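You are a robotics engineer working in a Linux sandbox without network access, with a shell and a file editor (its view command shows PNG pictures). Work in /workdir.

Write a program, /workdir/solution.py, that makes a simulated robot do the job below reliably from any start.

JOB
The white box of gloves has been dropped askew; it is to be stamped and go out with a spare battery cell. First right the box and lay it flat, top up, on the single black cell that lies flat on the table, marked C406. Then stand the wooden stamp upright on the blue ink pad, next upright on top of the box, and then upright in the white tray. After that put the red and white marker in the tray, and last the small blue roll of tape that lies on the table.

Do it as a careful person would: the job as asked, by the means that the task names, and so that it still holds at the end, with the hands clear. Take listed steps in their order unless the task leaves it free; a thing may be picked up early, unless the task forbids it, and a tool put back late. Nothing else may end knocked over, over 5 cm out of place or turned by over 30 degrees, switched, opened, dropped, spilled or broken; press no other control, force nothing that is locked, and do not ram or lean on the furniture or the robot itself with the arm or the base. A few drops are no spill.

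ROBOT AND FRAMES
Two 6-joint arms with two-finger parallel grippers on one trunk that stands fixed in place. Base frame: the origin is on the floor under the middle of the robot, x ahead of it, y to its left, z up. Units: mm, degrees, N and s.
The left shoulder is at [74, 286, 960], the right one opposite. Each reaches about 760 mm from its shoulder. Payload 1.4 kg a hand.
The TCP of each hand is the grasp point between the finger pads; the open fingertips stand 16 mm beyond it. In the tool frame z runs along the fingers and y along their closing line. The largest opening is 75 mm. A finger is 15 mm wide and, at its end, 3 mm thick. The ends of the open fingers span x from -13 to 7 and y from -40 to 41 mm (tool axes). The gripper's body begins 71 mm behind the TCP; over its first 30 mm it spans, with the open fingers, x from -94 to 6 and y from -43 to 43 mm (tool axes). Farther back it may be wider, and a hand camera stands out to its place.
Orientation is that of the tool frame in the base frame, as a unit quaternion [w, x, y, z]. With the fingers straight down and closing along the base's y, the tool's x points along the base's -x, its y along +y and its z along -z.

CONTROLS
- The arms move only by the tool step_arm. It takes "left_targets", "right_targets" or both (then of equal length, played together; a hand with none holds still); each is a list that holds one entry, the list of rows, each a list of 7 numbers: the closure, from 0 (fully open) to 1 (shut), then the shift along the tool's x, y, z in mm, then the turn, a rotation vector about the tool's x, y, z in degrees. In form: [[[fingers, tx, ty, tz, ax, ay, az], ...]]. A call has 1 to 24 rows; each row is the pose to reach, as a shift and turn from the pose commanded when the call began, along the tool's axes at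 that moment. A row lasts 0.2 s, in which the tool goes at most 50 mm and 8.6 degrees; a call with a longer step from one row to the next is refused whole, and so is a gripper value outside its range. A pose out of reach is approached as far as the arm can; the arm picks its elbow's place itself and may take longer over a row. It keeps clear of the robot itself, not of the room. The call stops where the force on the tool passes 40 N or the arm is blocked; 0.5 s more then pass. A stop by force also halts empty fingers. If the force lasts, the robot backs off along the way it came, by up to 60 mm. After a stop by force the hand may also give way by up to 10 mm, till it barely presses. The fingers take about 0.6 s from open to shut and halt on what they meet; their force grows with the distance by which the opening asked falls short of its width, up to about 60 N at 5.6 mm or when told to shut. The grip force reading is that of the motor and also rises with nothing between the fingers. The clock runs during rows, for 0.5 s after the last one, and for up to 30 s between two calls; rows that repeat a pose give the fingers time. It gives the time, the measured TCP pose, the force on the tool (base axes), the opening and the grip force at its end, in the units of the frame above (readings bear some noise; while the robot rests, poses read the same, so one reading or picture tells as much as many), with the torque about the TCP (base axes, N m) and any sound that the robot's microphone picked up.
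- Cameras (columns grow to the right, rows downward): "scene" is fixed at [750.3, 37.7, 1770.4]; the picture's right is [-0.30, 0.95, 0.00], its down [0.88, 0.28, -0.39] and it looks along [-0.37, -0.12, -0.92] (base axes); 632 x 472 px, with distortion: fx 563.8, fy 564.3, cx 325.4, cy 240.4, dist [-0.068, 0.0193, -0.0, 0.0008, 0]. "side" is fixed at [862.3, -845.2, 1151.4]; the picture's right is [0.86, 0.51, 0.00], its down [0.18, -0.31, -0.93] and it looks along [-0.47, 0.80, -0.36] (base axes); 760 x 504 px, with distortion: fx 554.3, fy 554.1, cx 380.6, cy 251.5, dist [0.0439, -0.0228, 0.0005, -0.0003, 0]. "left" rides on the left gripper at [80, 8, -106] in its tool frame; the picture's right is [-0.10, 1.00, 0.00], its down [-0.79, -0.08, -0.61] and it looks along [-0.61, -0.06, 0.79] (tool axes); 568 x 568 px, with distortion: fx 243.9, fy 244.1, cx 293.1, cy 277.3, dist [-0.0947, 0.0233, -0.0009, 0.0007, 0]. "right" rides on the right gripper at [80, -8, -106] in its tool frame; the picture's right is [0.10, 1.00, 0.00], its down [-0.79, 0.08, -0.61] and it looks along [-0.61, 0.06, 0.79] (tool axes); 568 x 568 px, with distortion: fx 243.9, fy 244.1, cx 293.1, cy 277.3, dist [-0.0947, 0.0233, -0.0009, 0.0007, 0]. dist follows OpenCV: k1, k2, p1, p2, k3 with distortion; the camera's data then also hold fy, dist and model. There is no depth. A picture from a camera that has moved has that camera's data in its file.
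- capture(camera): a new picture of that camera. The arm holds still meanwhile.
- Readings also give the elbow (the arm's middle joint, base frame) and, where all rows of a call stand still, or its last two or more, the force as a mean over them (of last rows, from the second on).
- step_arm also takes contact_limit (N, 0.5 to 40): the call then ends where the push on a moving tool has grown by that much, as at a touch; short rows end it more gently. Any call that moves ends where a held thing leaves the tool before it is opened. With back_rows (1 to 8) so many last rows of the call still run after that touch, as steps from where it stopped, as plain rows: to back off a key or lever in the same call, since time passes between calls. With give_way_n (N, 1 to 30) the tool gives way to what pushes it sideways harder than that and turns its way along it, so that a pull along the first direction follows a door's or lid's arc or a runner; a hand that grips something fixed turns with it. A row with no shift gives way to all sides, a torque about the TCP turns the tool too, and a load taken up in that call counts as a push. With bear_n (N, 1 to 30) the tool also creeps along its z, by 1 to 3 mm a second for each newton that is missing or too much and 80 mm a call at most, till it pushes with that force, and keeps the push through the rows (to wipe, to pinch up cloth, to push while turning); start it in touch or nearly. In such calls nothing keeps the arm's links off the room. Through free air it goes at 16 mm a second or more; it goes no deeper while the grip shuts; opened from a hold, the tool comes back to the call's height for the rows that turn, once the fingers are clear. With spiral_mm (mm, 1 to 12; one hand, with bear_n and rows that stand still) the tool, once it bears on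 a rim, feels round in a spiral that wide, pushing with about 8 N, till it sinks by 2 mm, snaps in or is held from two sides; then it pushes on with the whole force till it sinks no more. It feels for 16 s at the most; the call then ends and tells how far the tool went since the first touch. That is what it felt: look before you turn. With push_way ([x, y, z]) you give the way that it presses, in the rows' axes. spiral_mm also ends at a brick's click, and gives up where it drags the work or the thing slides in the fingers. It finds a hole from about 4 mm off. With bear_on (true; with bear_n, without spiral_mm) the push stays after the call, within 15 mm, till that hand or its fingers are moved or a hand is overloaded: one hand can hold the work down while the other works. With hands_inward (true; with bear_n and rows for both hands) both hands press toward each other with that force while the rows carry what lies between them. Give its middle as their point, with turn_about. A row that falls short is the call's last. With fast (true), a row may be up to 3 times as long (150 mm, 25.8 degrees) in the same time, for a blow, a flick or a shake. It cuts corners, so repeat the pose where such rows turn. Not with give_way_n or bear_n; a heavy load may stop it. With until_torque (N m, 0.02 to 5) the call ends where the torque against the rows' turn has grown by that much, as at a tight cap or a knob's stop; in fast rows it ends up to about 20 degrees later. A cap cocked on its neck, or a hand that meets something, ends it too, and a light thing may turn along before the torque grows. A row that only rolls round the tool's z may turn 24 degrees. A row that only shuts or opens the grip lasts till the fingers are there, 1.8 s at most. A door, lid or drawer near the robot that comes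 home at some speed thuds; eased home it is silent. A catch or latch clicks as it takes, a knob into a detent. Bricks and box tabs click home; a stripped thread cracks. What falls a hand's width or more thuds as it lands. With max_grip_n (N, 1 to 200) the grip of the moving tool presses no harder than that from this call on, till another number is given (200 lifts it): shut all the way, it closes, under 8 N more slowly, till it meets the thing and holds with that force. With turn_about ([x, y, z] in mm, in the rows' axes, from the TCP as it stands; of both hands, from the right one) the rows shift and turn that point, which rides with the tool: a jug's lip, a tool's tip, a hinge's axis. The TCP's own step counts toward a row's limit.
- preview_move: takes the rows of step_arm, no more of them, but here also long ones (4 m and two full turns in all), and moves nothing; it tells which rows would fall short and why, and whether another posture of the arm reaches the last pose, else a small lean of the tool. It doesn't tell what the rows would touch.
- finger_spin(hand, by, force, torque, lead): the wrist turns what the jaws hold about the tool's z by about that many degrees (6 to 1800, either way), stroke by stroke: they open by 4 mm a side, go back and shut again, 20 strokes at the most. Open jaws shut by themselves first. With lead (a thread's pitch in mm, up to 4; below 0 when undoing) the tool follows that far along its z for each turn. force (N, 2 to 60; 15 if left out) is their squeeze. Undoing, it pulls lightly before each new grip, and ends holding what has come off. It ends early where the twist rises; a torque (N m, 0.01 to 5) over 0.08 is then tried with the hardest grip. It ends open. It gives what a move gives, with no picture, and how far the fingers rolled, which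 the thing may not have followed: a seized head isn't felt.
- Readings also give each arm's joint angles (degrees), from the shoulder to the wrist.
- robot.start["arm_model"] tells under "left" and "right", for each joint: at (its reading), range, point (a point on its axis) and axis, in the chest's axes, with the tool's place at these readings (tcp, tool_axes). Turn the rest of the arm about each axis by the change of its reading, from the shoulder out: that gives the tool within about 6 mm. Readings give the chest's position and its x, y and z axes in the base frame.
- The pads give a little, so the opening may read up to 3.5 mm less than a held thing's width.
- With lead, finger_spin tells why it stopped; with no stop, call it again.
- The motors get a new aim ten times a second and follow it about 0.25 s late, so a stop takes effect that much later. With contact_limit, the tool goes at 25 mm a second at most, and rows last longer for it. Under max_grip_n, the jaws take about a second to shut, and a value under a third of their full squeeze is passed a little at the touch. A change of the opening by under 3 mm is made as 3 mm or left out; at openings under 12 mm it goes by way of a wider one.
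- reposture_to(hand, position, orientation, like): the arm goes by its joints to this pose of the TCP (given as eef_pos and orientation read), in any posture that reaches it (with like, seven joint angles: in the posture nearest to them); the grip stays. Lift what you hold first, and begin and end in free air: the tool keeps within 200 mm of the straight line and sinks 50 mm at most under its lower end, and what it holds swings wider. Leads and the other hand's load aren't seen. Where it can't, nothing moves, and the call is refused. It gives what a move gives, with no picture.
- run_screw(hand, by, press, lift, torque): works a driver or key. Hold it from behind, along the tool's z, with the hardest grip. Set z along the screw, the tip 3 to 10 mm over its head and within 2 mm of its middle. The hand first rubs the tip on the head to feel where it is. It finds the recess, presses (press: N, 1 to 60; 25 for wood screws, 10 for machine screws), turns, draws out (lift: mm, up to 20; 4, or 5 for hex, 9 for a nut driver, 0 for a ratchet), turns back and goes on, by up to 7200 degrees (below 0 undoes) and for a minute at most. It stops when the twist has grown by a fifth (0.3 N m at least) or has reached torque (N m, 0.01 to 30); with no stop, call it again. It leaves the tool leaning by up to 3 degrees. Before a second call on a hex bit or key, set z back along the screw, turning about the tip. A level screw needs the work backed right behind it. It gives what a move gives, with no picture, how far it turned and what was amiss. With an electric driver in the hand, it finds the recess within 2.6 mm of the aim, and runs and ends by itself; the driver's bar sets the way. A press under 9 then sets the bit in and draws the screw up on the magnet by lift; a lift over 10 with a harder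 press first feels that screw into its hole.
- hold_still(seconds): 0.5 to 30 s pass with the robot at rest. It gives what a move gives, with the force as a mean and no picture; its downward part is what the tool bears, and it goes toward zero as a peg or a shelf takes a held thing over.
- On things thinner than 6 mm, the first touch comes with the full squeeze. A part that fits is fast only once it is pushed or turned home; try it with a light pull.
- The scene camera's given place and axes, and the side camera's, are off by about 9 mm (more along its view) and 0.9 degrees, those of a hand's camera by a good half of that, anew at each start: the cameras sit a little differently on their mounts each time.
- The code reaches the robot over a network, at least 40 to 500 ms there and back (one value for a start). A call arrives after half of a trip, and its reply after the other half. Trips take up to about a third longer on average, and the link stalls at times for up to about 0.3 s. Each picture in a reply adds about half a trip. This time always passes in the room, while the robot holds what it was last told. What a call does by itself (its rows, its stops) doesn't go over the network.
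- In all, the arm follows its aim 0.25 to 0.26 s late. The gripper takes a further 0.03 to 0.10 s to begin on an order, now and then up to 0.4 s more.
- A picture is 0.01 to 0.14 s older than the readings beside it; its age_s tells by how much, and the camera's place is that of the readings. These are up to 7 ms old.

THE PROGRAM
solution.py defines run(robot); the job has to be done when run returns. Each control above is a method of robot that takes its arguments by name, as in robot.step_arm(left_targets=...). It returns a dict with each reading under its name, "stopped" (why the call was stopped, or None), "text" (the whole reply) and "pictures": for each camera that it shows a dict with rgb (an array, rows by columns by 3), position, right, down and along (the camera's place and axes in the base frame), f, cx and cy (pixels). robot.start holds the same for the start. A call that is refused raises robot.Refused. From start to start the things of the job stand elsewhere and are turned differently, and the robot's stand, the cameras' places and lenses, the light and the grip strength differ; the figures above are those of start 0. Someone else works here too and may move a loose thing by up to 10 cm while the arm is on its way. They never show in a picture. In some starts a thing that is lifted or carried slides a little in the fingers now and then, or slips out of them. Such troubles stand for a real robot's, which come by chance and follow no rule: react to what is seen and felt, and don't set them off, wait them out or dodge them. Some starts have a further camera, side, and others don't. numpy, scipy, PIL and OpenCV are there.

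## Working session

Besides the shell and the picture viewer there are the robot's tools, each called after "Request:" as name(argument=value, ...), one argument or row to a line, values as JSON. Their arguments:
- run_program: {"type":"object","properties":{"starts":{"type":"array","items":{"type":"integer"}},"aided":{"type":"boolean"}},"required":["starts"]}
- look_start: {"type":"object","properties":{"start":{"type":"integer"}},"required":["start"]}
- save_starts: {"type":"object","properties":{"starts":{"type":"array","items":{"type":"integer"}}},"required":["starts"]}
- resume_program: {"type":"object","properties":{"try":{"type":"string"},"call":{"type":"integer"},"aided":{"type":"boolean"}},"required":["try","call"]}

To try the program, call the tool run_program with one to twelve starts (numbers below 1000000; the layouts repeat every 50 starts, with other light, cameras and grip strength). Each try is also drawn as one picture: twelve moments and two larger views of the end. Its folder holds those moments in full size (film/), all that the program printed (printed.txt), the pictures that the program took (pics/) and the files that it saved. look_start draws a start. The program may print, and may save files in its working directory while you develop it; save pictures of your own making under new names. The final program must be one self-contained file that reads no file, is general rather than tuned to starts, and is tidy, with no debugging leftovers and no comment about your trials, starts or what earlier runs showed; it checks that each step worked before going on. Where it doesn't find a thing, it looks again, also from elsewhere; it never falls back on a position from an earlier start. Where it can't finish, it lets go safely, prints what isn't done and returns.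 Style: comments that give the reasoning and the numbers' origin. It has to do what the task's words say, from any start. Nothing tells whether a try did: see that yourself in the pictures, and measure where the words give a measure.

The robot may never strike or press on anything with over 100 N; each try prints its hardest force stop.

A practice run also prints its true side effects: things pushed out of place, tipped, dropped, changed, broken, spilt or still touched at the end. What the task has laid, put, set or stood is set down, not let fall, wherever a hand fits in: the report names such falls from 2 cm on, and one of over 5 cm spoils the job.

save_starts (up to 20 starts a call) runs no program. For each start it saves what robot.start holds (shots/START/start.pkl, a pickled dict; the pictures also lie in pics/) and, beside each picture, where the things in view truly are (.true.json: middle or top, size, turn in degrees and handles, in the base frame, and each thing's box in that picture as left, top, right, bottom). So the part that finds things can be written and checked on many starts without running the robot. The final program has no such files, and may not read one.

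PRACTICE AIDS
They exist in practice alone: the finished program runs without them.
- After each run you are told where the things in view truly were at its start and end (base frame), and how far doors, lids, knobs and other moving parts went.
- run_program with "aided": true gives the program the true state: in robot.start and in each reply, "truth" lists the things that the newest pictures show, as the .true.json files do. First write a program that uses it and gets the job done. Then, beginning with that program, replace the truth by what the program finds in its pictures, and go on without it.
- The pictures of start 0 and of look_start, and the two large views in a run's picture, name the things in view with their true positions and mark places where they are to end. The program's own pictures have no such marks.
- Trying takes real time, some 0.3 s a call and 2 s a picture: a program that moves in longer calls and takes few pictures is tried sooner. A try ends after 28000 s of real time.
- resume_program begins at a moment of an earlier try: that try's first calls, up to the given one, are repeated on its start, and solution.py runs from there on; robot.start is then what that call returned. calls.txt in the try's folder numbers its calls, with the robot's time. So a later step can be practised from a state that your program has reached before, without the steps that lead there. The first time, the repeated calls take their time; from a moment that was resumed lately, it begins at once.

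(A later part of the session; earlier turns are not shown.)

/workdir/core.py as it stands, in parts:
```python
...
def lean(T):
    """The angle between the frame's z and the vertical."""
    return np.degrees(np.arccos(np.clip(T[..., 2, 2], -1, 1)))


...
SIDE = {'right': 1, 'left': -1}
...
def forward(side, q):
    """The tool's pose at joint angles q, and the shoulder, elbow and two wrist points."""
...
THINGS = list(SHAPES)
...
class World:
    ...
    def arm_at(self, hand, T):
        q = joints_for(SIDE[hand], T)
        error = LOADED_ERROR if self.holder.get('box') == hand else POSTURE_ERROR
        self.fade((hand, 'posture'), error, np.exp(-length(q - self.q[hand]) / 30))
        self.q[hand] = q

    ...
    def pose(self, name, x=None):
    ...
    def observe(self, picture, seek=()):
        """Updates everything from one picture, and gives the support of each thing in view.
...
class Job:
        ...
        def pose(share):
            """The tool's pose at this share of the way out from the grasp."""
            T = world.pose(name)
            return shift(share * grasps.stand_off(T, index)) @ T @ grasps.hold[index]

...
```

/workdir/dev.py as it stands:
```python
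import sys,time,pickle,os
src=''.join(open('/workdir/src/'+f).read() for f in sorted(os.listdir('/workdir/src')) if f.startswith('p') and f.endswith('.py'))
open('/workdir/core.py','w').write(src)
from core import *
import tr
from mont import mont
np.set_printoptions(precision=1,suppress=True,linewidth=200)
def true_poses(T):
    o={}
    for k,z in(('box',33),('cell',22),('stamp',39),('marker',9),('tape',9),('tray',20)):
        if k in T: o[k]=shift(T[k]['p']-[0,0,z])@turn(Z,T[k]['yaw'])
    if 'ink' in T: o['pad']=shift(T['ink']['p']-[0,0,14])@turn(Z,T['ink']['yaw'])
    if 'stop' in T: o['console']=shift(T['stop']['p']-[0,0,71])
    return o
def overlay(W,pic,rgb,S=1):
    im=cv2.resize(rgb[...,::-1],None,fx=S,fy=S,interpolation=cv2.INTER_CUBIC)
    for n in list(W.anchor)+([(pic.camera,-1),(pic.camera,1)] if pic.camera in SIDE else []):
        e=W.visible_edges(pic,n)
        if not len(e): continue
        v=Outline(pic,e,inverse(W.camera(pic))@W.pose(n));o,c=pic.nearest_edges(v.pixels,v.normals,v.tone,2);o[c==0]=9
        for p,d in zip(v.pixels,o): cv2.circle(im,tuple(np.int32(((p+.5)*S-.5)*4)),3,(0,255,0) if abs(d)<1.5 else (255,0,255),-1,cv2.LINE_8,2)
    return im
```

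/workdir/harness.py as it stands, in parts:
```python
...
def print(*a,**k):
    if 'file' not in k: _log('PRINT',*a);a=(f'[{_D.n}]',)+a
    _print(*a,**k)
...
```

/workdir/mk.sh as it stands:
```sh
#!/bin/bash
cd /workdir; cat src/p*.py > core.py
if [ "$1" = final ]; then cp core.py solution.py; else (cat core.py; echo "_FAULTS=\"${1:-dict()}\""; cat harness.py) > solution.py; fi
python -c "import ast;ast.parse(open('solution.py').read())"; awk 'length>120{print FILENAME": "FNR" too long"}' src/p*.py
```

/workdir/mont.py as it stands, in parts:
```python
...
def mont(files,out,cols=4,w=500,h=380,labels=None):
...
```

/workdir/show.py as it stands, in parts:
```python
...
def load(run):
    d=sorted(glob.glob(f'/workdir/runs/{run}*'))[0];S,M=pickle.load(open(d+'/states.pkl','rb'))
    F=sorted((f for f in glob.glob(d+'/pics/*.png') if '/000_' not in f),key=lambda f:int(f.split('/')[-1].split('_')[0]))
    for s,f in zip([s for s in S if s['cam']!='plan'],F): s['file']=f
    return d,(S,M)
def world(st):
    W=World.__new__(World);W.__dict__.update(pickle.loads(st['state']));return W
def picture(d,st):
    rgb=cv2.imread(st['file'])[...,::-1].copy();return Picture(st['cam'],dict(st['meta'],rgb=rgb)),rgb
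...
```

```bash
cd /workdir && cat src/p3_plan.py
```

```text
# ---------------------------------------------------------------- keeping clear

# The robot's shelf, its mast and the feet of its arms, as the fixed cameras show them.
TRUNK = [Solid(cuboid((-60, 180), (-400, 400), (853, 893))), Solid(cuboid((-45, 45), (-45, 45), (893, 1600)))]
TRUNK += [Solid(lathe([(-67, 45), (45, 45)], 8) + arm_base(side)) for side in (-1, 1)]
FINGERTIP = np.array([6.5, 0, 16.5])
TOO_RISKY = 4       # about 2 mm of overlap at the fingertips, to which the soft arm gives way


class Room:
    """What one arm has to keep clear of, as the world is known now; the other arm is parked aside."""

    def __init__(self, world, hand, handled=None, carried=False):
        self.world, self.hand, self.side = world, hand, SIDE[hand]
        solids = {name: SHAPES[name].solids for name in world.lying() if not (carried and name == handled)}
        # The stamp topples and the marker rolls at a touch, and the cell would hold up the finger under the box.
        margins = {'stamp': 10, 'marker': 4, 'cell': 2, handled: 0}
        if handled == 'box':
            # That finger's root passes 11 mm above the table: it would settle on a low thing and drag it along.
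            margins.update(pad=5, tape=5)
            if 'tray' in solids:        # its thin walls could pass unnoticed between the points of level fingers
                solids['tray'] = [Solid(SHAPES['tray'].corners)]
        self.obstacles = [(world.pose(name), solids[name], margins.get(name, 0)) for name in solids]
        self.obstacles += [(np.eye(4), [solid], 0) for solid in TRUNK]
        if 'console' in world.anchor:
            self.obstacles += [(world.pose('console'), [solid], 0) for solid in FIXTURE]

    def risk(self, points, radii, error):
        """For each set of balls: every obstacle adds 1 if they touch it, and e times less for each
        `error` of room that is left."""
        sets, spots = points.shape[:-1], np.ascontiguousarray(points.reshape(-1, 3).T, 'f4')
        radii, error = (np.broadcast_to(np.float32(a), sets).ravel() for a in (radii, error))
        worst = [((spots[2] - TABLE_Z - radii) / error).reshape(sets).min(-1)]
        for T, solids, margin in self.obstacles:
            corners, into = np.vstack([solid.corners for solid in solids]).astype('f4'), inverse(T).astype('f4')
            local = into[:3, :3] @ spots + into[:3, 3:]
            # The gap to a box around all its solids is good enough for what is far from it.
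            gap = np.maximum(corners.min(0)[:, None] - local, local - corners.max(0)[:, None]).max(0)
            close = np.flatnonzero(gap < radii + margin + 6 * error)
            gap[close] = np.min([(solid.planes[:, :3] @ local[:, close] + solid.planes[:, 3:]).max(0)
                                 for solid in solids], 0)
            worst.append(((gap - radii - margin) / error).reshape(sets).min(-1))
        return np.exp(-np.maximum(worst, -8)).sum(0)

    def arm_risk(self, q, opening, load=np.empty((0, 3)), slack=0):
        """The risk at joint readings q, with a load given by points in the tool's frame."""
        q = q + self.world.part((self.hand, 'joints'), None)
        T = forward(self.side, q)[0]
        finger = FINGER_POINTS + opening / 2 * Y
        points = np.vstack([finger, finger * [1, -1, 1], load])
        centres, radii = arm_balls(self.side, q)
        centres, radii = centres[..., :-3, :], np.r_[np.zeros(len(points)), radii[:-3]]    # not those at the shoulder
        points = np.concatenate([carry(T, points), centres], -2)
        # After a close look the fingertips are good to 1.5 mm, and the hand's attitude to 1.2 degrees.
        away = length(points - carry(T, FINGERTIP[None]))[0]
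        error = 1.5 + slack + .02 * np.minimum(away, 250)
        return self.risk(points + self.world.part((self.hand, 'base'), None), radii, error)

    def reach_cost(self, poses):
        """Joint readings for stances, and what it costs that they are near the joints' limits or near a
        pose that has gone wrong."""
        q = self.world.reading_for(self.hand, poses)
        room = joint_room(q).min(-1)
        cost = np.where(room > 1.5, 3 * np.exp(-np.maximum(room, 0) / 4), np.inf)
        for T in (T for hand, T in self.world.troubles if hand == self.hand):
            cost += 4 * np.exp(-length(carry(poses[:, 0] - T, np.array([FINGERTIP, (-94, 0, -70)]))).max(-1) / 20)
        return q, cost

    def touch_cost(self, q, opening, slack=0):
        """For sets of joint readings: 4 for the worst risk of 1."""
        risk = self.arm_risk(q.reshape(-1, 6), opening, slack=slack).reshape(q.shape[:-1]).max(-1)
        return np.where(risk < TOO_RISKY, 4 * risk, np.inf)

    def route(self, start, goal, opening, load=np.empty((0, 3))):
        """Joint readings to pass on the way to the goal, joined by straight lines in joint space;
        None if every way tried runs into something."""
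        def leg_cost(a, b):
            travel = joint_travel(self.side, a, b)
            steps = np.linspace(a, b, int(travel / 15) + 2)
            # On its way the arm strays a few millimetres more than where it is watched.
            risk = self.arm_risk(steps, opening, load, slack=2.5)
            return np.inf if risk.max() > limit else travel * (1 / 300 + risk.mean() / 4)

        limit = max(1, 1.2 * self.arm_risk(np.array([start, goal]), opening, load, slack=2.5).max())
        ups, downs = ([(above, leg_cost(q, above))
                       for above in [q] + [raised(self.side, q, height) for height in (30, 70, 130, 200)]]
                      for q in (start, goal))
        ways = [(up + leg_cost(a, b) + down, [a, b]) for i, (a, up) in enumerate(ups)
                for j, (b, down) in enumerate(downs) if up + down < np.inf and (abs(i - j) < 2 or i * j == 0)]
        if not any(cost < np.inf for cost, _ in ways) and not len(load):
            middle = np.array([0., 10, 85, 75, 90, 0])      # high and close to the robot, fingers down
            ways = [(up + leg_cost(a, middle) + leg_cost(middle, b) + down, [a, middle, b])
                    for a, up in ups for b, down in downs if up + down < np.inf]
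        cost, stops = min(ways, key=lambda way: way[0], default=(np.inf, None))
        if cost == np.inf:
            return None
        return [q for q in stops if q is not start and q is not goal] + [goal]


def joint_travel(side, a, b):
    """About how far the hand goes between two sets of joint angles; a degree of turn counts as 4 mm."""
    T = forward(side, np.linspace(a, b, 7))[0]
    cosine = (np.einsum('nij,nij->n', T[1:, :3, :3], T[:-1, :3, :3]) - 1) / 2
    return 6 * max(length(np.diff(T[:, :3, 3], axis=0)).max(), 4 * np.degrees(np.arccos(min(cosine.min(), 1))))


# ---------------------------------------------------------------- grasps and set-downs

HOVER = 55 * Z      # high enough for the open fingers to pass over what they are to take


class Grasps:
    """Ways to take a thing, as arrays with one entry for each.

    hold: the tool's pose in the thing's frame.
    way_out: the shift in the thing's frame that frees the fingers; None if they leave upward.
    """

    def __init__(self, hold, cost, width, opening, way_out=None):
        self.hold, self.cost, self.width, self.opening, self.way_out = hold, cost, width, opening, way_out

    def stand_off(self, T, index):
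        """The shift that frees the fingers from the thing at T."""
        if self.way_out is None:
            return HOVER + 0 * T[..., :3, 3]
        return (T[..., :3, :3] @ self.way_out[index][..., None])[..., 0]


def _from_above(middle, headings, tilts, contacts, width, opening):
    """Grasps with a level closing line, about which the fingers lean; leaning is what lengthens the reach.
    contacts: where the thing's middle may lie between the pads, the better place first."""
    a, tilt, k = grid(headings, tilts, range(len(contacts))).T
    hold = shift(middle) @ turn(Z, a) @ turn(Y, 90 - tilt) @ AHEAD @ shift(-np.array(contacts)[k.astype(int)])
    return Grasps(hold, (tilt / 65) ** 2 + 2 * k, width, opening)


def _pinches():
    """Only the box's 66 mm of height fit between the fingers, so it is pinched by top and bottom,
    with level fingers, somewhere along an edge that stands free."""
    holds, ways, pitches = [], [], []
    for facing, half_length, half_width in ((0, 107, 61), (90, 61, 107), (180, 107, 61), (270, 61, 107)):
        across = half_width - np.r_[8, 14, 20, 28:half_width:16]
        u, depth, skew, roll, pitch = grid(np.r_[across, -across], (17, 21, 26, 34), range(-60, 61, 10), (-90, 90),
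                                           (0, 3, 6)).T
        tip = turn(Z, facing) @ shift(np.c_[depth - half_length, u, 0 * u + 33]) @ turn(Z, skew)
        # Pitching down a little keeps the wrist off the table; the pads' friction holds the box at that angle.
        holds.append(tip @ shift(-10 * X) @ turn(Y, pitch) @ shift(10 * X) @ turn(X, roll) @ AHEAD @ shift(-FINGERTIP))
        ways.append(-(depth[:, None] + 19) * turn(Z, facing)[:3, 0])
        pitches.append(pitch)
    hold, way_out, pitch = (np.concatenate(a) for a in (holds, ways, pitches))
    # The box's 4 N pry the jaws apart the harder, the shorter the pads' hold is along the lever.
    pad = grid(np.arange(-34, 8, 3), [0], np.arange(-26, 17, 3))
    pad = carry(hold, pad[pad[:, 0] > np.interp(-pad[:, 2], -FINGER[:, 0], FINGER[:, 1])])[..., :2]
    inside = (abs(pad) < (105, 59)).all(-1)
    middle = (pad * inside[..., None]).sum(1) / np.maximum(inside.sum(1), 1)[:, None]
    along = np.einsum('npk,nk->np', pad - middle[:, None], unit(middle))
    extent = np.sqrt(12 * (along ** 2 * inside).sum(1) / np.maximum(inside.sum(1), 1))
    prying = 4 * length(middle) / np.maximum(extent, 1)
    freed = ~(abs(pad + way_out[:, None, :2]) < (120, 74)).all(-1).any(-1)      # by 13 mm
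    keep = freed & (prying < 36)        # the grip has about 60 N
    return Grasps(hold[keep], ((prying / 24) ** 3 + (pitch / 8) ** 2)[keep], 66, 75, way_out[keep])


# The marker, the tape and a fallen stamp are so low that only the fingers' tips get below their middle.
GRASPS = {'box': _pinches(),
          'stamp': _from_above(62 * Z, range(0, 360, 15), (-55, -48, -20, 0, 15, 30, 40, 50, 60, 68, 75),
                               [(-3, 0, -2), (1, 0, 7)], 31, 56),
          'marker': _from_above(9 * Z, (0, 180), range(-40, 61, 5), [(3.5, 0, 10)], 17, 42),
          'tape': _from_above(10.5 * Z, range(0, 360, 10), (0, 10, 20, 30, 38, 46, 54), [(3, 0, 10)], 62, 75)}


# Where things go in the tray, in the order in which they come: spots as (to the left, away from the robot),
# and the room wanted around them.  The marker lies aslant, so that the left arm can lean along it.
BERTHS = {'stamp': ([(-62, -28)], 0), 'marker': (np.linspace((35, -50), (-50, 50), 9), 18), 'tape': ([(52, 22)], 40)}


def set_downs(world, name, goal):
    """Poses in which the thing may end, in the goal's frame, and what each costs."""
    if goal == 'cell':
        # The box's middle stays at least 28 mm inside the cell's edges.
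        spots = grid(range(-36, 37, 6), range(-30, 31, 6), range(0, 360, 10))
        x, y, a = spots[length(spots[:, :2]) < 39].T
        cost = (x ** 2 + y ** 2) / 18 ** 2 + np.sqrt(abs(np.sin(np.radians(a))))     # squarely on it is tidiest
    elif goal == 'pad':
        # Turned by 20 degrees, the stamp's 62 x 32 mm still fit on the 96 x 58 mm of ink.
        x, y, a = grid((-10, 0, 10), [0], (-20, -10, 0, 10, 20, 160, 170, 180, 190, 200)).T
        cost = (x / 20) ** 2 + (np.sin(np.radians(a)) / .5) ** 2
    elif goal == 'box':
        x, y, a = grid(range(-45, 46, 15), range(-24, 25, 12), range(0, 360, 15)).T
        cost = (x / 40) ** 2 + (y / 25) ** 2
    elif name == 'box':
        # Back on the tray, it lies safely if the rim under it reaches 20 mm past its middle on every side.
        spots = grid(range(-60, 61, 12), range(-60, 61, 12), range(0, 360, 10))
        rim = carry(inverse(shift(spots * [1, 1, 0]) @ turn(Z, spots[:, 2])), surface('tray'))[..., :2]
        rim *= (abs(rim) < (102, 56)).all(-1, keepdims=True)
        x, y, a = spots[(rim @ turn(Z, range(0, 360, 20))[:, :2, 0].T).max(1).min(1) > 20].T
        cost = (x ** 2 + y ** 2) / 40 ** 2
    elif goal == 'free spot':
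        x, y, a = grid((-15, 0, 15), (-15, 0, 15), range(0, 360, 15)).T
        cost = (x ** 2 + y ** 2) / 20 ** 2
    else:
        x, y, a = grid(range(-72, 73, 8), range(-48, 49, 8), range(0, 360, 15)).T
        T = world.pose('tray')
        berths = {key: np.array(spots) * np.sign([T[1, 0], T[0, 1]]) for key, (spots, _) in BERTHS.items()}
        cost = (length(np.c_[x, y] - berths[name].mean(0)) / 30) ** 2
        points = carry(shift(np.c_[x, y, 0 * x]) @ turn(Z, a), surface(name))[..., :2]
        for later in list(BERTHS)[list(BERTHS).index(name) + 1:]:
            gap = length(points[:, :, None] - berths[later]).min((1, 2)) - BERTHS[later][1]
            cost += 3 * np.exp(-np.maximum(gap, -6) / 6)
        keep = (cost < 14) & (abs(points) < (91, 66)).all((1, 2))
        x, y, a, cost = x[keep], y[keep], a[keep], cost[keep]
    return shift(np.c_[x, y, 0 * x + rest_height(name, goal)]) @ turn(Z, a), cost


def surface(name):
    """Some 80 points that stand for a thing while it is carried."""
    edges = SHAPES[name].edges
    return edges[::len(edges) // 80 + 1, :3]


def stance(T, stand_off):
    """The poses that the tool passes around a grasp or a set-down at T."""
    return np.stack([T, shift(stand_off / 2) @ T, shift(stand_off) @ T, shift(HOVER) @ T], -3)


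def strain_cost(side, q, hold):
    """The box's weight keeps the TCP under its aim.  Friction adds some 12 mm to that, and an arm that
    rests 80 mm off its aim counts as blocked.  That aim, too, should lie within the joints' limits."""
    aim = q - bending(side, q, hold)
    sunk = length((forward(side, aim)[0] - forward(side, q)[0])[..., :3, 3])
    return np.exp((sunk - 60) / 5) + np.maximum(-joint_room(aim), 0) / 2


def best_pairs(world, hand, name, goal, index, hold, cost):
    """Pairs these grasps (by their index in GRASPS, hold and cost) with set-downs.  Gives the best few as
    (cost, position in index, set-down in the goal's frame)."""
    grasps, room = GRASPS[name], Room(world, hand, name, carried=True)
    local, end_cost = set_downs(world, name, goal)
    ends = world.pose(goal) @ local
    # The thing's lowest 9 mm are left out, as it is meant to touch its support.
    body = np.maximum(surface(name), [-np.inf, -np.inf, 9])
    end_cost = end_cost + 5 * np.minimum(room.risk(carry(ends, body), 0, 2.5), 8)
    total = (cost[:, None] + end_cost).ravel()
    starts = world.reading_for(hand, world.pose(name) @ hold)
    order, found = np.argsort(total), []
    for batch in np.array_split(order, len(order) // 4000 + 1):
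        # What follows only adds to the costs, so it ends once no pair can beat the best.
        bound = min([pair[0] for pair in found], default=np.inf)
        if total[batch[0]] > bound:
            break
        g, e = np.divmod(batch, len(ends))
        q, extra = room.reach_cost(stance(ends[e] @ hold[g], grasps.stand_off(ends[e], index[g])))
        so_far = total[batch] + extra + (abs(q[:, 0] - starts[g]).max(-1) / (70 if name == 'box' else 200)) ** 2
        if name == 'box':
            so_far += strain_cost(SIDE[hand], q[:, -1], hold[g])
        keep = np.argsort(so_far)[:min(500, (so_far < bound).sum())]
        if len(keep):
            # Under the box the hand comes down up to 4 mm beside its aim.
            costs = so_far[keep] + room.touch_cost(q[keep], grasps.opening, slack=1.5 * (name == 'box'))
            found += [(c, g[k], local[e[k]]) for c, k in zip(costs, keep) if c < np.inf]
    return sorted(found, key=lambda pair: pair[0])[:40]


def best_landing(world, hand, name, goal, index, hold):
    """The best set-down for a thing that is held like this, or None.  If it has slid or drooped in the fingers,
    the hand may not fit in with the thing level; it then lands on one edge."""
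    if name == 'box':       # it droops about the pads, and its support presses it level again
        droop = between(hold, GRASPS[name].hold[index]) * [0, 0, 0, 1, 1, 0]
        angles = np.linspace(0, length(droop), 3)
        tipped = nudge(hold, angles[:, None] * unit(droop)) @ inverse(hold)
    else:       # it pivots about the closing line, and rights itself when it is let go
        angles, corners = np.arange(-20, 21, 5), SHAPES[name].corners
        tipped = turn(hold[:3, 1], angles)
        tipped[:, 2, 3] = corners[:, 2].min() - carry(tipped, corners)[..., 2].min(1)
    pairs = best_pairs(world, hand, name, goal, np.full(len(angles), index), tipped @ hold, (angles / 2.5) ** 2)
    return next((end @ tipped[k] for _, k, end in pairs), None)


def pick_costs(world, hand, name, index):
    """What it costs to take the thing, as it lies now, with each of these grasps."""
    grasps, room, T = GRASPS[name], Room(world, hand, name), world.pose(name)
    poses = stance(T @ grasps.hold[index], grasps.stand_off(T, index))
    q, cost = room.reach_cost(poses)
    keep = np.flatnonzero(cost < np.inf)
    for batch in np.array_split(keep, len(keep) // 500 + 1) if len(keep) else ():
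        cost[batch] += room.touch_cost(q[batch, :3], grasps.opening)
        if name == 'box':
            cost[batch] += strain_cost(SIDE[hand], q[batch, -1], grasps.hold[index[batch]])
    return cost + grasps.cost[index]


def plan(world, name, goal):
    """The best way to bring the thing to its goal, as (cost, hand, index of the grasp, set-down), or None."""
    grasps, options = GRASPS[name], []
    for hand in SIDE:
        cost = pick_costs(world, hand, name, np.arange(len(grasps.cost)))
        index = np.argsort(cost)[:min(200, (cost < np.inf).sum())]
        if len(index):
            options += [(c, hand, index[k], end)
                        for c, k, end in best_pairs(world, hand, name, goal, index, grasps.hold[index], cost[index])]
    for option in sorted(options, key=lambda option: option[0])[:12]:
        _, hand, k, end = option
        start, stop = (world.reading_for(hand, shift(HOVER) @ T @ grasps.hold[k])
                       for T in (world.pose(name), world.pose(goal) @ end))
        load = carry(inverse(grasps.hold[k]), surface(name))
        if Room(world, hand, name, carried=True).route(start, stop, grasps.width, load):
            return option
    return None


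def swept_by(world, option):
    """Points that the arm and the box take up in this way of moving the box."""
    _, hand, k, end = option
    grasps, ends = GRASPS['box'], np.array([world.pose('box'), world.pose('cell') @ end])
    tools = stance(ends @ grasps.hold[k], grasps.stand_off(ends, k))
    parts = (arm_balls(SIDE[hand], world.reading_for(hand, tools))[0], carry(tools, FINGER_POINTS),
             carry(ends, surface('box')))
    return np.vstack([part.reshape(-1, 3) for part in parts])


def in_the_way(world, option):
    """The small thing that makes moving the box much riskier than it need be, and the points from
    which to keep it; None if there is none."""
    state, present = world.saved(), [name for name in SMALL if name in world.anchor]
    world.anchor = {name: T for name, T in world.anchor.items() if name not in present}
    bare = plan(world, 'box', 'cell')
    world.restore(state)
    if bare is None or not present or option and option[0] < bare[0] + 3:
        return None
    swept = swept_by(world, bare)
    return min(present, key=lambda name: length(carry(world.pose(name), surface(name))[:, None] - swept).min()), swept


def free_spot(world, name, avoid=np.empty((0, 3))):
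    """A place for the thing with room around it, near the middle of where both hands reach."""
    spots = grid(range(300, 521, 10), range(-300, 301, 10), [TABLE_Z + 40])
    # Between the things that are on it, there surely is table.
    sides = ConvexHull([world.pose(other)[:2, 3] for other in world.anchor]).equations
    outside = np.maximum((spots[:, :2] @ sides[:, :2].T + sides[:, 2]).max(1), 0)
    points = np.vstack([avoid] + [carry(world.pose(other), np.vstack([SHAPES[other].corners, surface(other)]))
                                  for other in world.lying() if other != name])
    room = np.array([length(points - spot).min() for spot in spots])
    cost = outside / 5 + np.exp((130 - room) / 25) + (length(spots[:, :2] - [400, 0]) / 200) ** 2
    cost[world.floor_under('stamp', spots[:, :2]) > TABLE_Z] = np.inf
    return shift(spots[cost.argmin()] - 40 * Z)
```

```bash
cd /workdir && cat src/p4_act.py; cat t53.py
```

```text
# ---------------------------------------------------------------- moving

class Hitch(Exception):
    """A step can't go on as planned; the text tells why."""


EMPTY = 5       # an opening under this means that the fingers have shut on nothing


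class Arm:
    """Drives one arm.  step_arm's rows start from the pose last commanded, which is kept as `aim`."""

    def __init__(self, robot, world, hand):
        self.robot, self.world, self.hand, self.side = robot, world, hand, SIDE[hand]
        self.aim = tool_pose(hand, robot.start)
        self.closure = 0.
        # The soft joints are aimed beyond where they are to rest: by `drag` against friction, by the bending
        # that the box makes while the arm is `bearing` it, and by `sag`, which is learnt from what is left.
        self.sag, self.empty_sag, self.drag = np.zeros((3, 6))
        self.bearing = False
        self.grasp = None       # the index of the grasp with which it holds a thing
        self.way_back = None    # while the hand is down among things: the joint readings that free it

    def send(self, poses):
        for first in range(0, len(poses), 24):
            steps = inverse(self.aim) @ poses[first:first + 24]
            turns = Rotation.from_matrix(steps[:, :3, :3]).as_rotvec(degrees=True)
            rows = np.c_[np.full(len(steps), self.closure), steps[:, :3, 3], turns]
            reply = self.robot.step_arm(**{self.hand + '_targets': [rows.tolist()]})
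            self.world.read(reply)
            self.aim = poses[first + len(steps) - 1]
            if reply['stopped'] or 'out of reach' in reply['text']:
                self.aim_anew(reply)
                raise Hitch(f'the {self.hand} arm fell short ({reply["stopped"] or "out of reach"})')

    def braced(self, q):
        """The aim, as joint angles, that holds the arm at the readings q."""
        return q + self.sag - (bending(self.side, q, GRASPS['box'].hold[self.grasp]) if self.bearing else 0)

    def aim_anew(self, reply):
        """A stop makes the measured pose the commanded one.  Under the box the arm has sunk since, so
        there it takes a move to an absolute pose to know the aim again."""
        self.sag, self.drag = np.zeros((2, 6))
        self.aim = forward(self.side, self.braced(self.world.q[self.hand]))[0]
        if self.bearing:
            orientation = np.roll(Rotation.from_matrix(self.aim[:3, :3]).as_quat(), 1)
            self.world.read(self.robot.reposture_to(
                hand=self.hand, position=self.aim[:3, 3].tolist(), orientation=orientation.tolist(),
                like=list(reply[self.hand + '_joint angles'])))

    def glide(self, q, pace):
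        """Goes straight through joint space to the readings q, at `pace` mm a row.  Gives the step by
        which the tool then misses them."""
        drag = FRICTION * np.clip((q - self.world.q[self.hand]) / .2, -1, 1)
        start, self.drag = joints_for(self.side, self.aim) - self.drag + drag, drag
        start, end = np.clip([start, self.braced(q) + drag], JOINT_MIN + [1, 1, 24, 1, 1, 1], JOINT_MAX - 1)
        # The true arm falls behind its readings if a nearly straight elbow moves over 3 degrees a row.
        rows = int(max(joint_travel(self.side, start, end) / pace, abs(end - start)[2] / 3)) + 1
        # The last pose is repeated, so that the arm has settled when a picture follows.
        self.send(forward(self.side, np.vstack([np.linspace(start, end, rows + 1), end]))[0])
        return between(*forward(self.side, np.array([q, self.world.q[self.hand]]))[0])

    def learn_sag(self, q):
        """After a move to q through free air.  Of the first 0.4 degrees missed, some are only the joints' jerks."""
        miss = q - self.world.q[self.hand]
        self.sag = np.clip(self.sag + miss - .5 * np.clip(miss, -.4, .4), -2.5, 2.5)

    def bring(self, T, within=2., pace=12, tries=3):
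        """Brings the tool truly to the nearby pose T, through free air, correcting by the readings."""
        for _ in range(tries):
            q = self.world.reading_for(self.hand, T, here=True)
            miss = self.glide(q, pace)
            self.learn_sag(q)
            if length(miss[:3]) < within and length(miss[3:]) < within:
                break
        if length(miss[:3]) > 20:
            raise Hitch(f'something holds the {self.hand} arm back')

    def relax(self):
        """Aims the arm where it is, so that it neither presses nor springs when the fingers move."""
        self.glide(self.world.q[self.hand], 6)

    def touch_down(self, T):
        """Lowers the tool past T, where its load should touch, till the readings show that it is held up.
        In free air they keep within 3 mm; 7 mm of overtravel make about 3 N."""
        for depth in np.arange(7, max(T[2, 3] - TABLE_Z, 8), 6):
            if self.glide(self.world.reading_for(self.hand, shift(-depth * Z) @ T, here=True), 4)[2] > 4:
                break
        self.relax()

    def set_fingers(self, opening):
        self.closure = 1 - opening / 75
        self.send(np.array([self.aim] * 2))

    def back_out(self):
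        q, self.way_back = self.way_back, None
        if q is not None:
            self.glide(q, 8)
            self.learn_sag(q)


# ---------------------------------------------------------------- the job

STEPS = [('box', 'cell'), ('stamp', 'pad'), ('stamp', 'box'), ('stamp', 'tray'), ('marker', 'tray'), ('tape', 'tray')]
PARKED = np.array([-60., 20, 80, 80, 90, 0])      # high and out to the arm's own side, fingers down
# Joint readings from which a hand's camera overlooks the table.  They differ in every wrist joint,
# which tells these joints' errors apart.
LOOKOUTS = np.array([[5., 8, 85, 70, 90, 0], [25, 25, 78, 55, 72, -20], [35, 22, 80, 58, 112, 25]])


class Job:
    def __init__(self, robot):
        self.robot, self.world = robot, World(robot.start)
        self.arms = {hand: Arm(robot, self.world, hand) for hand in SIDE}
        self.rounds = 0         # how often the hands have looked around
        self.unsure = True      # whether the table has to be surveyed before anything else is done
        self.dropped = set()    # things that have not been set down since they slipped out
        self.attempt = None     # (hand, tool pose) of the grasp or set-down that is under way

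    # -- looking and getting about

    def look(self, camera, seek=()):
        picture = Picture(camera, self.robot.capture(camera=camera)['pictures'][camera])
        return self.world.observe(picture, seek)

    def doubted(self, names=THINGS, trust=.65):
        return [name for name in names if self.world.trust[name] < trust]

    def load(self, hand):
        """The thing in the hand, or None."""
        return next((name for name, holder in self.world.holder.items() if holder == hand), None)

    def travel(self, hand, q, name=None):
        """Takes the hand, with what it holds, to the joint readings q by a free way."""
        world, arm, load = self.world, self.arms[hand], self.load(hand)
        arm.back_out()
        points = carry(inverse(world.tool(hand)) @ world.pose(load), surface(load)) if load else np.empty((0, 3))
        stops = Room(world, hand, name).route(world.q[hand], q, world.opening[hand], points)
        if stops is None:
            raise Hitch(f'there is no free way for the {hand} arm')
        for stop in stops:
            arm.glide(stop, 15 if load == 'box' else 28)
        arm.learn_sag(q)

    def park(self, hands=SIDE):
        for hand in hands:
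            if not self.load(hand) and abs(self.world.q[hand] - PARKED).max() > 8:
                self.travel(hand, PARKED)

    def look_around(self):
        """Looks over the table with each free hand's camera, which also shows the errors of the arm's
        readings.  From the second time on it looks from other places."""
        for hand in SIDE if not any(self.world.holder.values()) else ():
            for q in LOOKOUTS + min(self.rounds, 1) * self.world.random.uniform(-1, 1, (3, 6)) * [15, 5, 0, 15, 15, 20]:
                self.travel(hand, q)
                self.look(hand, self.doubted())
            self.park()
        self.rounds += 1

    def survey(self, needed):
        """Takes stock at the start and after a hitch: what the hands still hold and where the things are."""
        world = self.world
        world.read(self.robot.hold_still(seconds=.6))       # fingers that have lost something shut in this time
        for hand, arm in self.arms.items():
            name = self.load(hand)
            if name and world.opening[hand] < EMPTY:
                T = world.pose(name)
                world.put(name, settled(T, world.floor_under(name, T[None, :2, 3])[0]))
                world.trust[name], arm.way_back = 0, raised(arm.side, world.q[hand], 40)
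                self.dropped.add(name)
            arm.bearing, arm.sag = self.load(hand) == 'box', np.zeros(6)
            arm.back_out()
        self.park()
        self.look('scene', self.doubted())
        if not self.rounds or self.doubted(needed):
            self.look_around()
        for name in self.doubted(needed, .45):
            self.put_aside()        # that clears the view and frees the hands for looking around
            raise Hitch(f'the {name} is nowhere to be seen')
        self.unsure = False

    # -- taking and putting

    def confirm(self, hand, name):
        if self.look(hand).get(name, 0) < .4:
            self.world.trust[name] = 0
            raise Hitch(f'the {name} is not where it was')

    def take(self, hand, name, index):
        world, arm, grasps = self.world, self.arms[hand], GRASPS[name]

        def pose(share):
            """The tool's pose at this share of the way out from the grasp."""
            T = world.pose(name)
            return shift(share * grasps.stand_off(T, index)) @ T @ grasps.hold[index]

        def check():
            self.confirm(hand, name)
            strayed = length((pose(0) - planned)[:3, 3])
            if strayed > 25 or pick_costs(world, hand, name, np.array([index]))[0] > cost + 3:
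                raise Hitch(f'things have shifted around the {name}')

        cost, planned = pick_costs(world, hand, name, np.array([index]))[0], pose(0)
        self.park([other for other in SIDE if other != hand])
        self.attempt = hand, planned
        self.travel(hand, raised(arm.side, world.reading_for(hand, pose(1)), 50), name)
        arm.set_fingers(grasps.opening)
        check()
        for share in (1, .75, .35) if name == 'box' else (.8, .35):
            arm.bring(pose(share))
            arm.way_back = world.reading_for(hand, pose(1), here=True)
            aside = (inverse(pose(share)) @ world.tool(hand))[1, 3]
            if share < 1 and abs(aside) > (grasps.opening - grasps.width) / 2:
                raise Hitch(f'the hand is held off its way, so that a finger would strike the {name}')
            check()
        arm.empty_sag = arm.sag
        for _ in range(3):
            aimed = pose(0)
            arm.bring(aimed, pace=6, tries=2)
            arm.sag = arm.empty_sag         # what was missed here may be due to a touch
            arm.relax()
            self.look(hand)
            if length((pose(0) - aimed)[:3, 3]) > 10:       # from this close, its place is known to 3 mm
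                raise Hitch(f'the fingers push the {name} away')
            # Shutting the fingers centres the thing between them and squares it; the rest of the miss stays.
            T = world.pose(name)
            miss = between(inverse(grasps.hold[index]), inverse(world.tool(hand)) @ T) * [1, 0, 1, 0, 1, 0]
            if length((inverse(pose(0)) @ world.tool(hand))[[0, 2], 3]) < 4.5:
                break
        else:
            raise Hitch(f'the fingers do not get around the {name}')
        arm.set_fingers(0)
        if not -4.5 < world.opening[hand] - grasps.width < 3:     # the pads give by up to 3.5 mm
            arm.set_fingers(grasps.opening)
            world.trust[name] = 0
            raise Hitch(f'the fingers missed the {name}')
        world.put(name, world.tool(hand) @ nudge(inverse(grasps.hold[index]), miss), GRIPPED, hand)
        arm.grasp, arm.way_back, arm.bearing = index, None, name == 'box'
        self.dropped.discard(name)
        if name == 'box':
            world.loosen((hand, 'posture'), LOADED_ERROR)
            world.loosen('tray', [3, 3, 0, 0, 0, 2])       # it may be dragged along a little
        arm.bring(shift(HOVER) @ T @ grasps.hold[index], 6, pace=8)
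        self.attempt = None

    def in_hand(self, hand, name):
        """Looks at the thing in the hand, where it may have slid, and gives the tool's pose in its frame."""
        if self.world.opening[hand] < EMPTY:
            raise Hitch(f'the {name} has slipped out')
        self.look(hand)
        return inverse(self.world.pose(name)) @ self.world.tool(hand)

    def put(self, hand, name, goal):
        """Sets the held thing down on its goal.  False if that can't be done with the hold that it has."""
        world, arm = self.world, self.arms[hand]

        def pose(height):
            return shift(height * Z) @ world.pose(goal) @ end @ hold

        start = world.q[hand]
        for approach in range(4):
            hold = self.in_hand(hand, name)
            end = best_landing(world, hand, name, goal, arm.grasp, hold)
            if end is None:
                return False
            if abs(between(world.tool(hand), pose(55))).max() < 15:
                break
            self.travel(hand, world.reading_for(hand, pose(55), here=name == 'box'), name)
            # Someone may have moved the goal meanwhile.  If the load hides it, the hand goes back to clear the view.
            unseen = all(self.look(camera).get(goal, 0) < .7 for camera in ('scene', hand))
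            if unseen and approach == 0 and goal != 'free spot':
                self.travel(hand, start, name)
                self.look('scene')
        if goal != 'free spot' and self.doubted([goal], .45):
            raise Hitch(f'the {goal} is not where it was')
        self.attempt, arm.way_back = (hand, pose(0)), world.reading_for(hand, pose(55), here=True)
        for height, within in (45, 5), (22, 3):
            arm.bring(pose(height), within, pace=8)
            seen = self.in_hand(hand, name)
            if name == 'box':       # low down, the tray's wall may hide too much of a small thing
                hold = seen
        arm.bring(pose(10), pace=8, tries=2)
        if name == 'box':
            # Aimed as if it were empty, the arm sinks under the box till the cell bears it.
            arm.bearing, arm.sag = False, arm.empty_sag
            world.fade((hand, 'posture'), POSTURE_ERROR)
            arm.glide(world.reading_for(hand, pose(-3)), 4)
            arm.relax()
        else:
            arm.touch_down(pose(0))
        self.in_hand(hand, name)
        # A good landing is within 4 mm of the expected height, but the joints may jerk the hand up as they relax.
        above = between(pose(0), world.tool(hand))[2]
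        if abs(above) > (8 if name in ('box', 'stamp') else 12):
            if above < -20:     # there is nothing under it
                world.trust[goal] = 0
            raise Hitch(f'the {name} has not come to rest on the {goal}')
        self.let_go(hand, name, world.pose(goal)[2, 3] + rest_height(name, goal))
        self.confirm(hand, name)
        return True

    def put_aside(self):
        """Sets what a hand holds on a free spot; the box on the tray, where a finger gets under it again."""
        for hand in filter(self.load, SIDE):
            name = self.load(hand)
            self.world.free_spot = free_spot(self.world, name)
            if not self.put(hand, name, 'tray' if name == 'box' else 'free spot'):
                raise Hitch(f'there is no place for the {name}')

    def let_go(self, hand, name, height):
        """Opens the fingers from a thing that rests at this height, and frees them."""
        world, arm, grasps = self.world, self.arms[hand], GRASPS[name]
        T = settled(world.pose(name), height)
        away = shift(grasps.stand_off(T, arm.grasp)) @ world.tool(hand)
        arm.way_back = world.reading_for(hand, away, here=True)
        world.put(name, T, JUST_SET_DOWN)
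        arm.set_fingers(grasps.opening)
        arm.back_out()

    # -- the steps

    def is_on(self, name, goal):
        world = self.world
        if world.holder.get(name) or self.doubted([name, goal], .45):
            return False
        local = inverse(world.pose(goal)) @ world.pose(name)
        half_x, half_y = {'cell': (50, 40), 'pad': (25, 16), 'box': (75, 40), 'tray': (88, 63)}[goal]
        return (abs(local[:3, 3] - rest_height(name, goal) * Z) < (half_x, half_y, 7)).all() and lean(local) < 8

    def advance(self, name, goal):
        """Moves the thing to its goal; or, where that can't be done at once, it or another to a free spot."""
        world = self.world
        if not world.holder[name]:
            self.put_aside()
            option = plan(world, name, goal)
            blocker = in_the_way(world, option) if name == 'box' else None
            if blocker or option is None and name != 'box':
                name, goal = blocker[0] if blocker else name, 'free spot'
                world.free_spot = free_spot(world, *blocker or [name])
                option = plan(world, name, goal)
            if option is None:
                world.trust[name] = 0       # it may have been mistaken for something else
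                self.look_around()
                raise Hitch(f'no grasp of the {name} leads to the {goal}')
            self.take(option[1], name, option[2])
        if not self.put(world.holder[name], name, goal):
            self.put_aside()
            raise Hitch(f'the {name} could not be set on the {goal} as it was held')

    def carry_out(self, name, goal):
        """Brings the thing to its goal; True once it is seen there."""
        needed = [name, goal] + ['tray'] * (name == 'box')      # the fingers have to pass close by the tray
        for _ in range(9):
            try:
                self.attempt = None
                if self.unsure or self.doubted(needed, .45):
                    self.survey(needed)
                # What has fallen into place is still taken up and set down, if it can be.
                if self.is_on(name, goal) and (name not in self.dropped or not plan(self.world, name, goal)):
                    return True
                self.advance(name, goal)
            except (Hitch, self.robot.Refused) as hitch:
                print(f'Trying again: {hitch}.')
                self.unsure = True
                if self.attempt:
                    self.world.troubles.append(self.attempt)
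        return not self.unsure and self.is_on(name, goal)

    def withdraw(self):
        """Puts aside what a hand still holds, and parks the arms.  If that fails twice, the thing is
        lowered where it is, and let go once something bears it."""
        for attempt in range(5):
            try:
                if attempt < 2:
                    self.put_aside()
                for hand in filter(self.load, SIDE):
                    name, arm = self.load(hand), self.arms[hand]
                    arm.bearing = False
                    arm.touch_down(self.world.tool(hand))
                    if self.world.pose(name)[2, 3] < TABLE_Z - 20:
                        raise Hitch(f'there is no table under the {name}')
                    self.let_go(hand, name, self.world.pose(name)[2, 3])
                self.park()
                return
            except (Hitch, self.robot.Refused) as hitch:
                print(f'While withdrawing: {hitch}.')


def settled(T, height):
    """The pose in which a thing comes to stand if it is let go at T, nearly upright, on a level surface."""
    return shift(np.r_[T[:2, 3], height]) @ turn(Z, heading(T))


def run(robot):
    job = Job(robot)
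    # After the steps, the table is surveyed again, and each thing's last step is repeated if it no longer holds.
    last_steps = list(dict(STEPS).items())
    for done, step in enumerate(STEPS + last_steps):
        job.unsure |= done == len(STEPS)
        # The box has to lie on the cell before any later step begins.
        if not (job.carry_out(*STEPS[0]) and job.carry_out(*step)):
            for name, goal in STEPS[done:] or [step]:
                print(f'Not done: the {name} on the {goal}.')
            break
    job.withdraw()
# replay of the opening survey of logged runs with the present code
from show import *
Z0={'box':33,'cell':22,'stamp':39,'pad':14,'marker':9,'tray':20,'tape':9,'console':71}
for run in sys.argv[1:]:
  for d in sorted(glob.glob(f'runs/{run}*')):
    d,(S,M)=load(d[5:]);L=[]
    for s in S:
        if s['cam']=='plan':break
        L.append(s)
    W=world(L[0]);t=time.process_time();TT={};hs=[]
    for s in L:
        V=world(s);W.opening=V.opening
        for h in SIDE: W.arm_at(h,forward(SIDE[h],V.q[h])[0])
        pic,rgb=picture(d,s);W.observe(pic,[k for k in THINGS if W.trust[k]<.65]);TT.update(s['truth'])
        hs.append('%.1f'%heading(W.pose('console')) if 'console' in W.anchor else '-')
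    e={n:carry(W.pose(n),np.array([[0,0,Z0[n]]]))[0]-TT[n][0] for n in W.anchor if n in TT};m=np.median(list(e.values()),0)
    print(d.split('/')[-1].replace('_start',':').ljust(11),'%.0fs'%(time.process_time()-t),'con',' '.join(hs[::3]),'| tray %.1f'%((heading(W.pose('tray'))-TT['tray'][1]+90)%180-90),
      ' '.join(f'{n[:3]}{100*W.trust[n]:.0f}'+(f'!{length(e[n]-m):.0f}' if n in e and length(e[n]-m)>8 else '') for n in THINGS if W.trust[n]<.8 or n in e and length(e[n]-m)>8),flush=True)
```

```bash
cd /workdir && export OMP_NUM_THREADS=1 OPENBLAS_NUM_THREADS=1 && ./mk.sh && cat show.py && cat > t54.py <<'E'
from show import *
Z0={'box':33,'cell':22,'stamp':39,'pad':14,'marker':9,'tray':20,'tape':9,'console':71}
d,(S,M)=load(sys.argv[1]);name=sys.argv[2];L=[]
for s in S:
    if s['cam']=='plan':break
    L.append(s)
W=world(L[0]);TT={}
for s in L:
    V=world(s);W.opening=V.opening
    for h in SIDE: W.arm_at(h,forward(SIDE[h],V.q[h])[0])
    pic,rgb=picture(d,s);sup=W.observe(pic,[k for k in THINGS if W.trust[k]<.65]);TT.update(s['truth'])
    print(s['cam'],s.get('n'),{k:round(v,2) for k,v in sup.items()},name,W.pose(name)[:3,3].round() if name in W.anchor else None,'lean',lean(W.pose(name)).round() if name in W.anchor else None,'trust',round(W.trust[name],2),'truth',TT.get(name))
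print({k:W.pose(k)[:3,3].round() for k in W.anchor})
E
python t54.py 038_start2041 stamp & python t54.py 031_start250059 cell > /tmp/o2; wait; cat /tmp/o2
```

```text
from dev import *
import glob
def load(run):
    d=sorted(glob.glob(f'/workdir/runs/{run}*'))[0];S,M=pickle.load(open(d+'/states.pkl','rb'))
    F=sorted((f for f in glob.glob(d+'/pics/*.png') if '/000_' not in f),key=lambda f:int(f.split('/')[-1].split('_')[0]))
    for s,f in zip([s for s in S if s['cam']!='plan'],F): s['file']=f
    return d,(S,M)
def world(st):
    W=World.__new__(World);W.__dict__.update(pickle.loads(st['state']));return W
def picture(d,st):
    rgb=cv2.imread(st['file'])[...,::-1].copy();return Picture(st['cam'],dict(st['meta'],rgb=rgb)),rgb
if __name__=='__main__':
    d,(S,M)=load(sys.argv[1]);ims=[];lab=[]
    for n in map(int,sys.argv[2:]):
        st=[s for s in S if s['n']==n and s['cam']!='plan'][0];W=world(st);pic,rgb=picture(d,st)
        sup=W.observe(pic,st['seek']);print(n,{k:round(float(v),2) for k,v in sup.items()})
        if not sup: print(W.fit(pic,W.lying(),W.x))
        ims.append(overlay(W,pic,rgb));lab.append(n)
    mont(ims,'v/a.png',min(len(ims),3) if len(ims)!=4 else 2,568,568,lab)
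scene 6 {'box': np.float64(1.0), 'pad': np.float64(0.99), 'stamp': np.float64(0.81), 'marker': np.float64(0.92), 'tape': np.float64(1.0), 'console': np.float64(1.0), 'cell': np.float64(1.0), 'tray': np.float64(0.99)} stamp [ 447. -941.  720.] lean 0.0 trust 0.81 truth (array([ 324., -199.,  759.]), 129.0, 0, 39)
right 8 {'box': np.float64(0.9), 'pad': np.float64(0.93), 'marker': np.float64(0.89), 'tape': np.float64(0.95), 'console': np.float64(0.91), 'cell': np.float64(0.91)} stamp [ 451. -941.  720.] lean 0.0 trust 0.81 truth (array([ 324., -199.,  759.]), 129.0, 0, 39)
right 10 {'box': np.float64(0.94), 'marker': np.float64(0.9), 'tape': np.float64(1.0), 'console': np.float64(0.95)} stamp [ 451. -941.  720.] lean 0.0 trust 0.81 truth (array([ 324., -199.,  759.]), 129.0, 0, 39)
right 12 {'box': np.float64(0.94), 'pad': np.float64(0.78), 'marker': np.float64(0.9), 'tape': np.float64(1.0), 'console': np.float64(0.95), 'cell': np.float64(0.99), 'tray': np.float64(0.5)} stamp [ 451. -941.  720.] lean 0.0 trust 0.81 truth (array([ 324., -199.,  759.]), 129.0, 0, 39)
left 16 {'box': np.float64(0.95), 'marker': np.float64(0.96), 'tape': np.float64(1.0), 'console': np.float64(0.63), 'tray': np.float64(0.67)} stamp [ 451. -942.  720.] lean 0.0 trust 0.81 truth (array([ 324., -199.,  759.]), 129.0, 0, 39)
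left 18 {'box': np.float64(0.91), 'pad': np.float64(0.83), 'stamp': np.float64(0.2), 'marker': np.float64(0.95), 'tape': np.float64(1.0), 'console': np.float64(0.93), 'cell': np.float64(0.9), 'tray': np.float64(0.71)} stamp [ 452. -942.  720.] lean 0.0 trust 0.81 truth (array([ 324., -199.,  759.]), 129.0, 0, 39)
left 20 {'box': np.float64(0.98), 'marker': np.float64(0.96), 'tape': np.float64(1.0), 'console': np.float64(0.84), 'tray': np.float64(0.72)} stamp [ 452. -942.  720.] lean 0.0 trust 0.81 truth (array([ 324., -199.,  759.]), 129.0, 0, 39)
{'box': array([ 578., -267.,  760.]), 'pad': array([ 412., -368.,  720.]), 'stamp': array([ 452., -942.,  720.]), 'marker': array([ 445., -102.,  720.]), 'tape': array([654., -57., 720.]), 'console': array([ 755., -166.,  720.]), 'cell': array([ 488., -579.,  720.]), 'tray': array([ 609., -268.,  720.])}
scene 4 {'box': np.float64(1.0), 'pad': np.float64(1.0), 'stamp': np.float64(1.0), 'marker': np.float64(0.95), 'tape': np.float64(1.0), 'console': np.float64(0.82), 'cell': np.float64(0.74), 'tray': np.float64(1.0)} cell [637. 783. 720.] lean 0.0 trust 0.74 truth (array([ 662., -251.,  742.]), -158.0, 0, 22)
right 6 {'box': np.float64(0.95), 'pad': np.float64(0.93), 'stamp': np.float64(1.0), 'marker': np.float64(0.95), 'tape': np.float64(0.99), 'console': np.float64(0.85)} cell [639. 784. 720.] lean 0.0 trust 0.74 truth (array([ 662., -251.,  742.]), -158.0, 0, 22)
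right 8 {'box': np.float64(0.93), 'stamp': np.float64(1.0), 'marker': np.float64(0.95), 'tape': np.float64(0.97), 'console': np.float64(0.87)} cell [637. 784. 720.] lean 0.0 trust 0.74 truth (array([ 662., -251.,  742.]), -158.0, 0, 22)
right 10 {'box': np.float64(0.95), 'pad': np.float64(0.95), 'stamp': np.float64(1.0), 'marker': np.float64(0.94), 'console': np.float64(0.72)} cell [636. 784. 720.] lean 0.0 trust 0.74 truth (array([ 662., -251.,  742.]), -158.0, 0, 22)
left 14 {'box': np.float64(0.91), 'pad': np.float64(0.97), 'stamp': np.float64(0.99), 'marker': np.float64(0.79), 'tape': np.float64(1.0), 'console': np.float64(0.49), 'cell': np.float64(0.68), 'tray': np.float64(0.74)} cell [631. 787. 720.] lean 0.0 trust 0.74 truth (array([ 662., -251.,  742.]), -158.0, 0, 22)
left 16 {'box': np.float64(0.94), 'pad': np.float64(0.91), 'stamp': np.float64(1.0), 'marker': np.float64(0.9), 'tray': np.float64(0.89)} cell [630. 787. 720.] lean 0.0 trust 0.74 truth (array([ 662., -251.,  742.]), -158.0, 0, 22)
left 18 {'box': np.float64(0.96), 'stamp': np.float64(0.99), 'marker': np.float64(0.84), 'tape': np.float64(0.95), 'console': np.float64(0.76), 'tray': np.float64(0.83)} cell [630. 787. 720.] lean 0.0 trust 0.74 truth (array([ 662., -251.,  742.]), -158.0, 0, 22)
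{'box': array([553.,  60., 760.]), 'pad': array([ 398., -279.,  720.]), 'stamp': array([425.,  -8., 720.]), 'marker': array([347.,  92., 720.]), 'tape': array([495., 296., 720.]), 'console': array([606., 306., 720.]), 'cell': array([630., 787., 720.]), 'tray': array([575.,  80., 720.])}
```

```bash
cd /workdir && export OMP_NUM_THREADS=1 OPENBLAS_NUM_THREADS=1 && cat > t55.py <<'E'
from show import *
ims=[]
for run in sys.argv[1:]:
    d,(S,M)=load(run);s=S[0];W=world(s);pic,rgb=picture(d,s);W.observe(pic,THINGS);ims.append(overlay(W,pic,rgb))
mont(ims,'v/a.png',2,800,600,sys.argv[1:])
E
python t55.py 038_start2041 031_start250059
```

```text
(no output)
```

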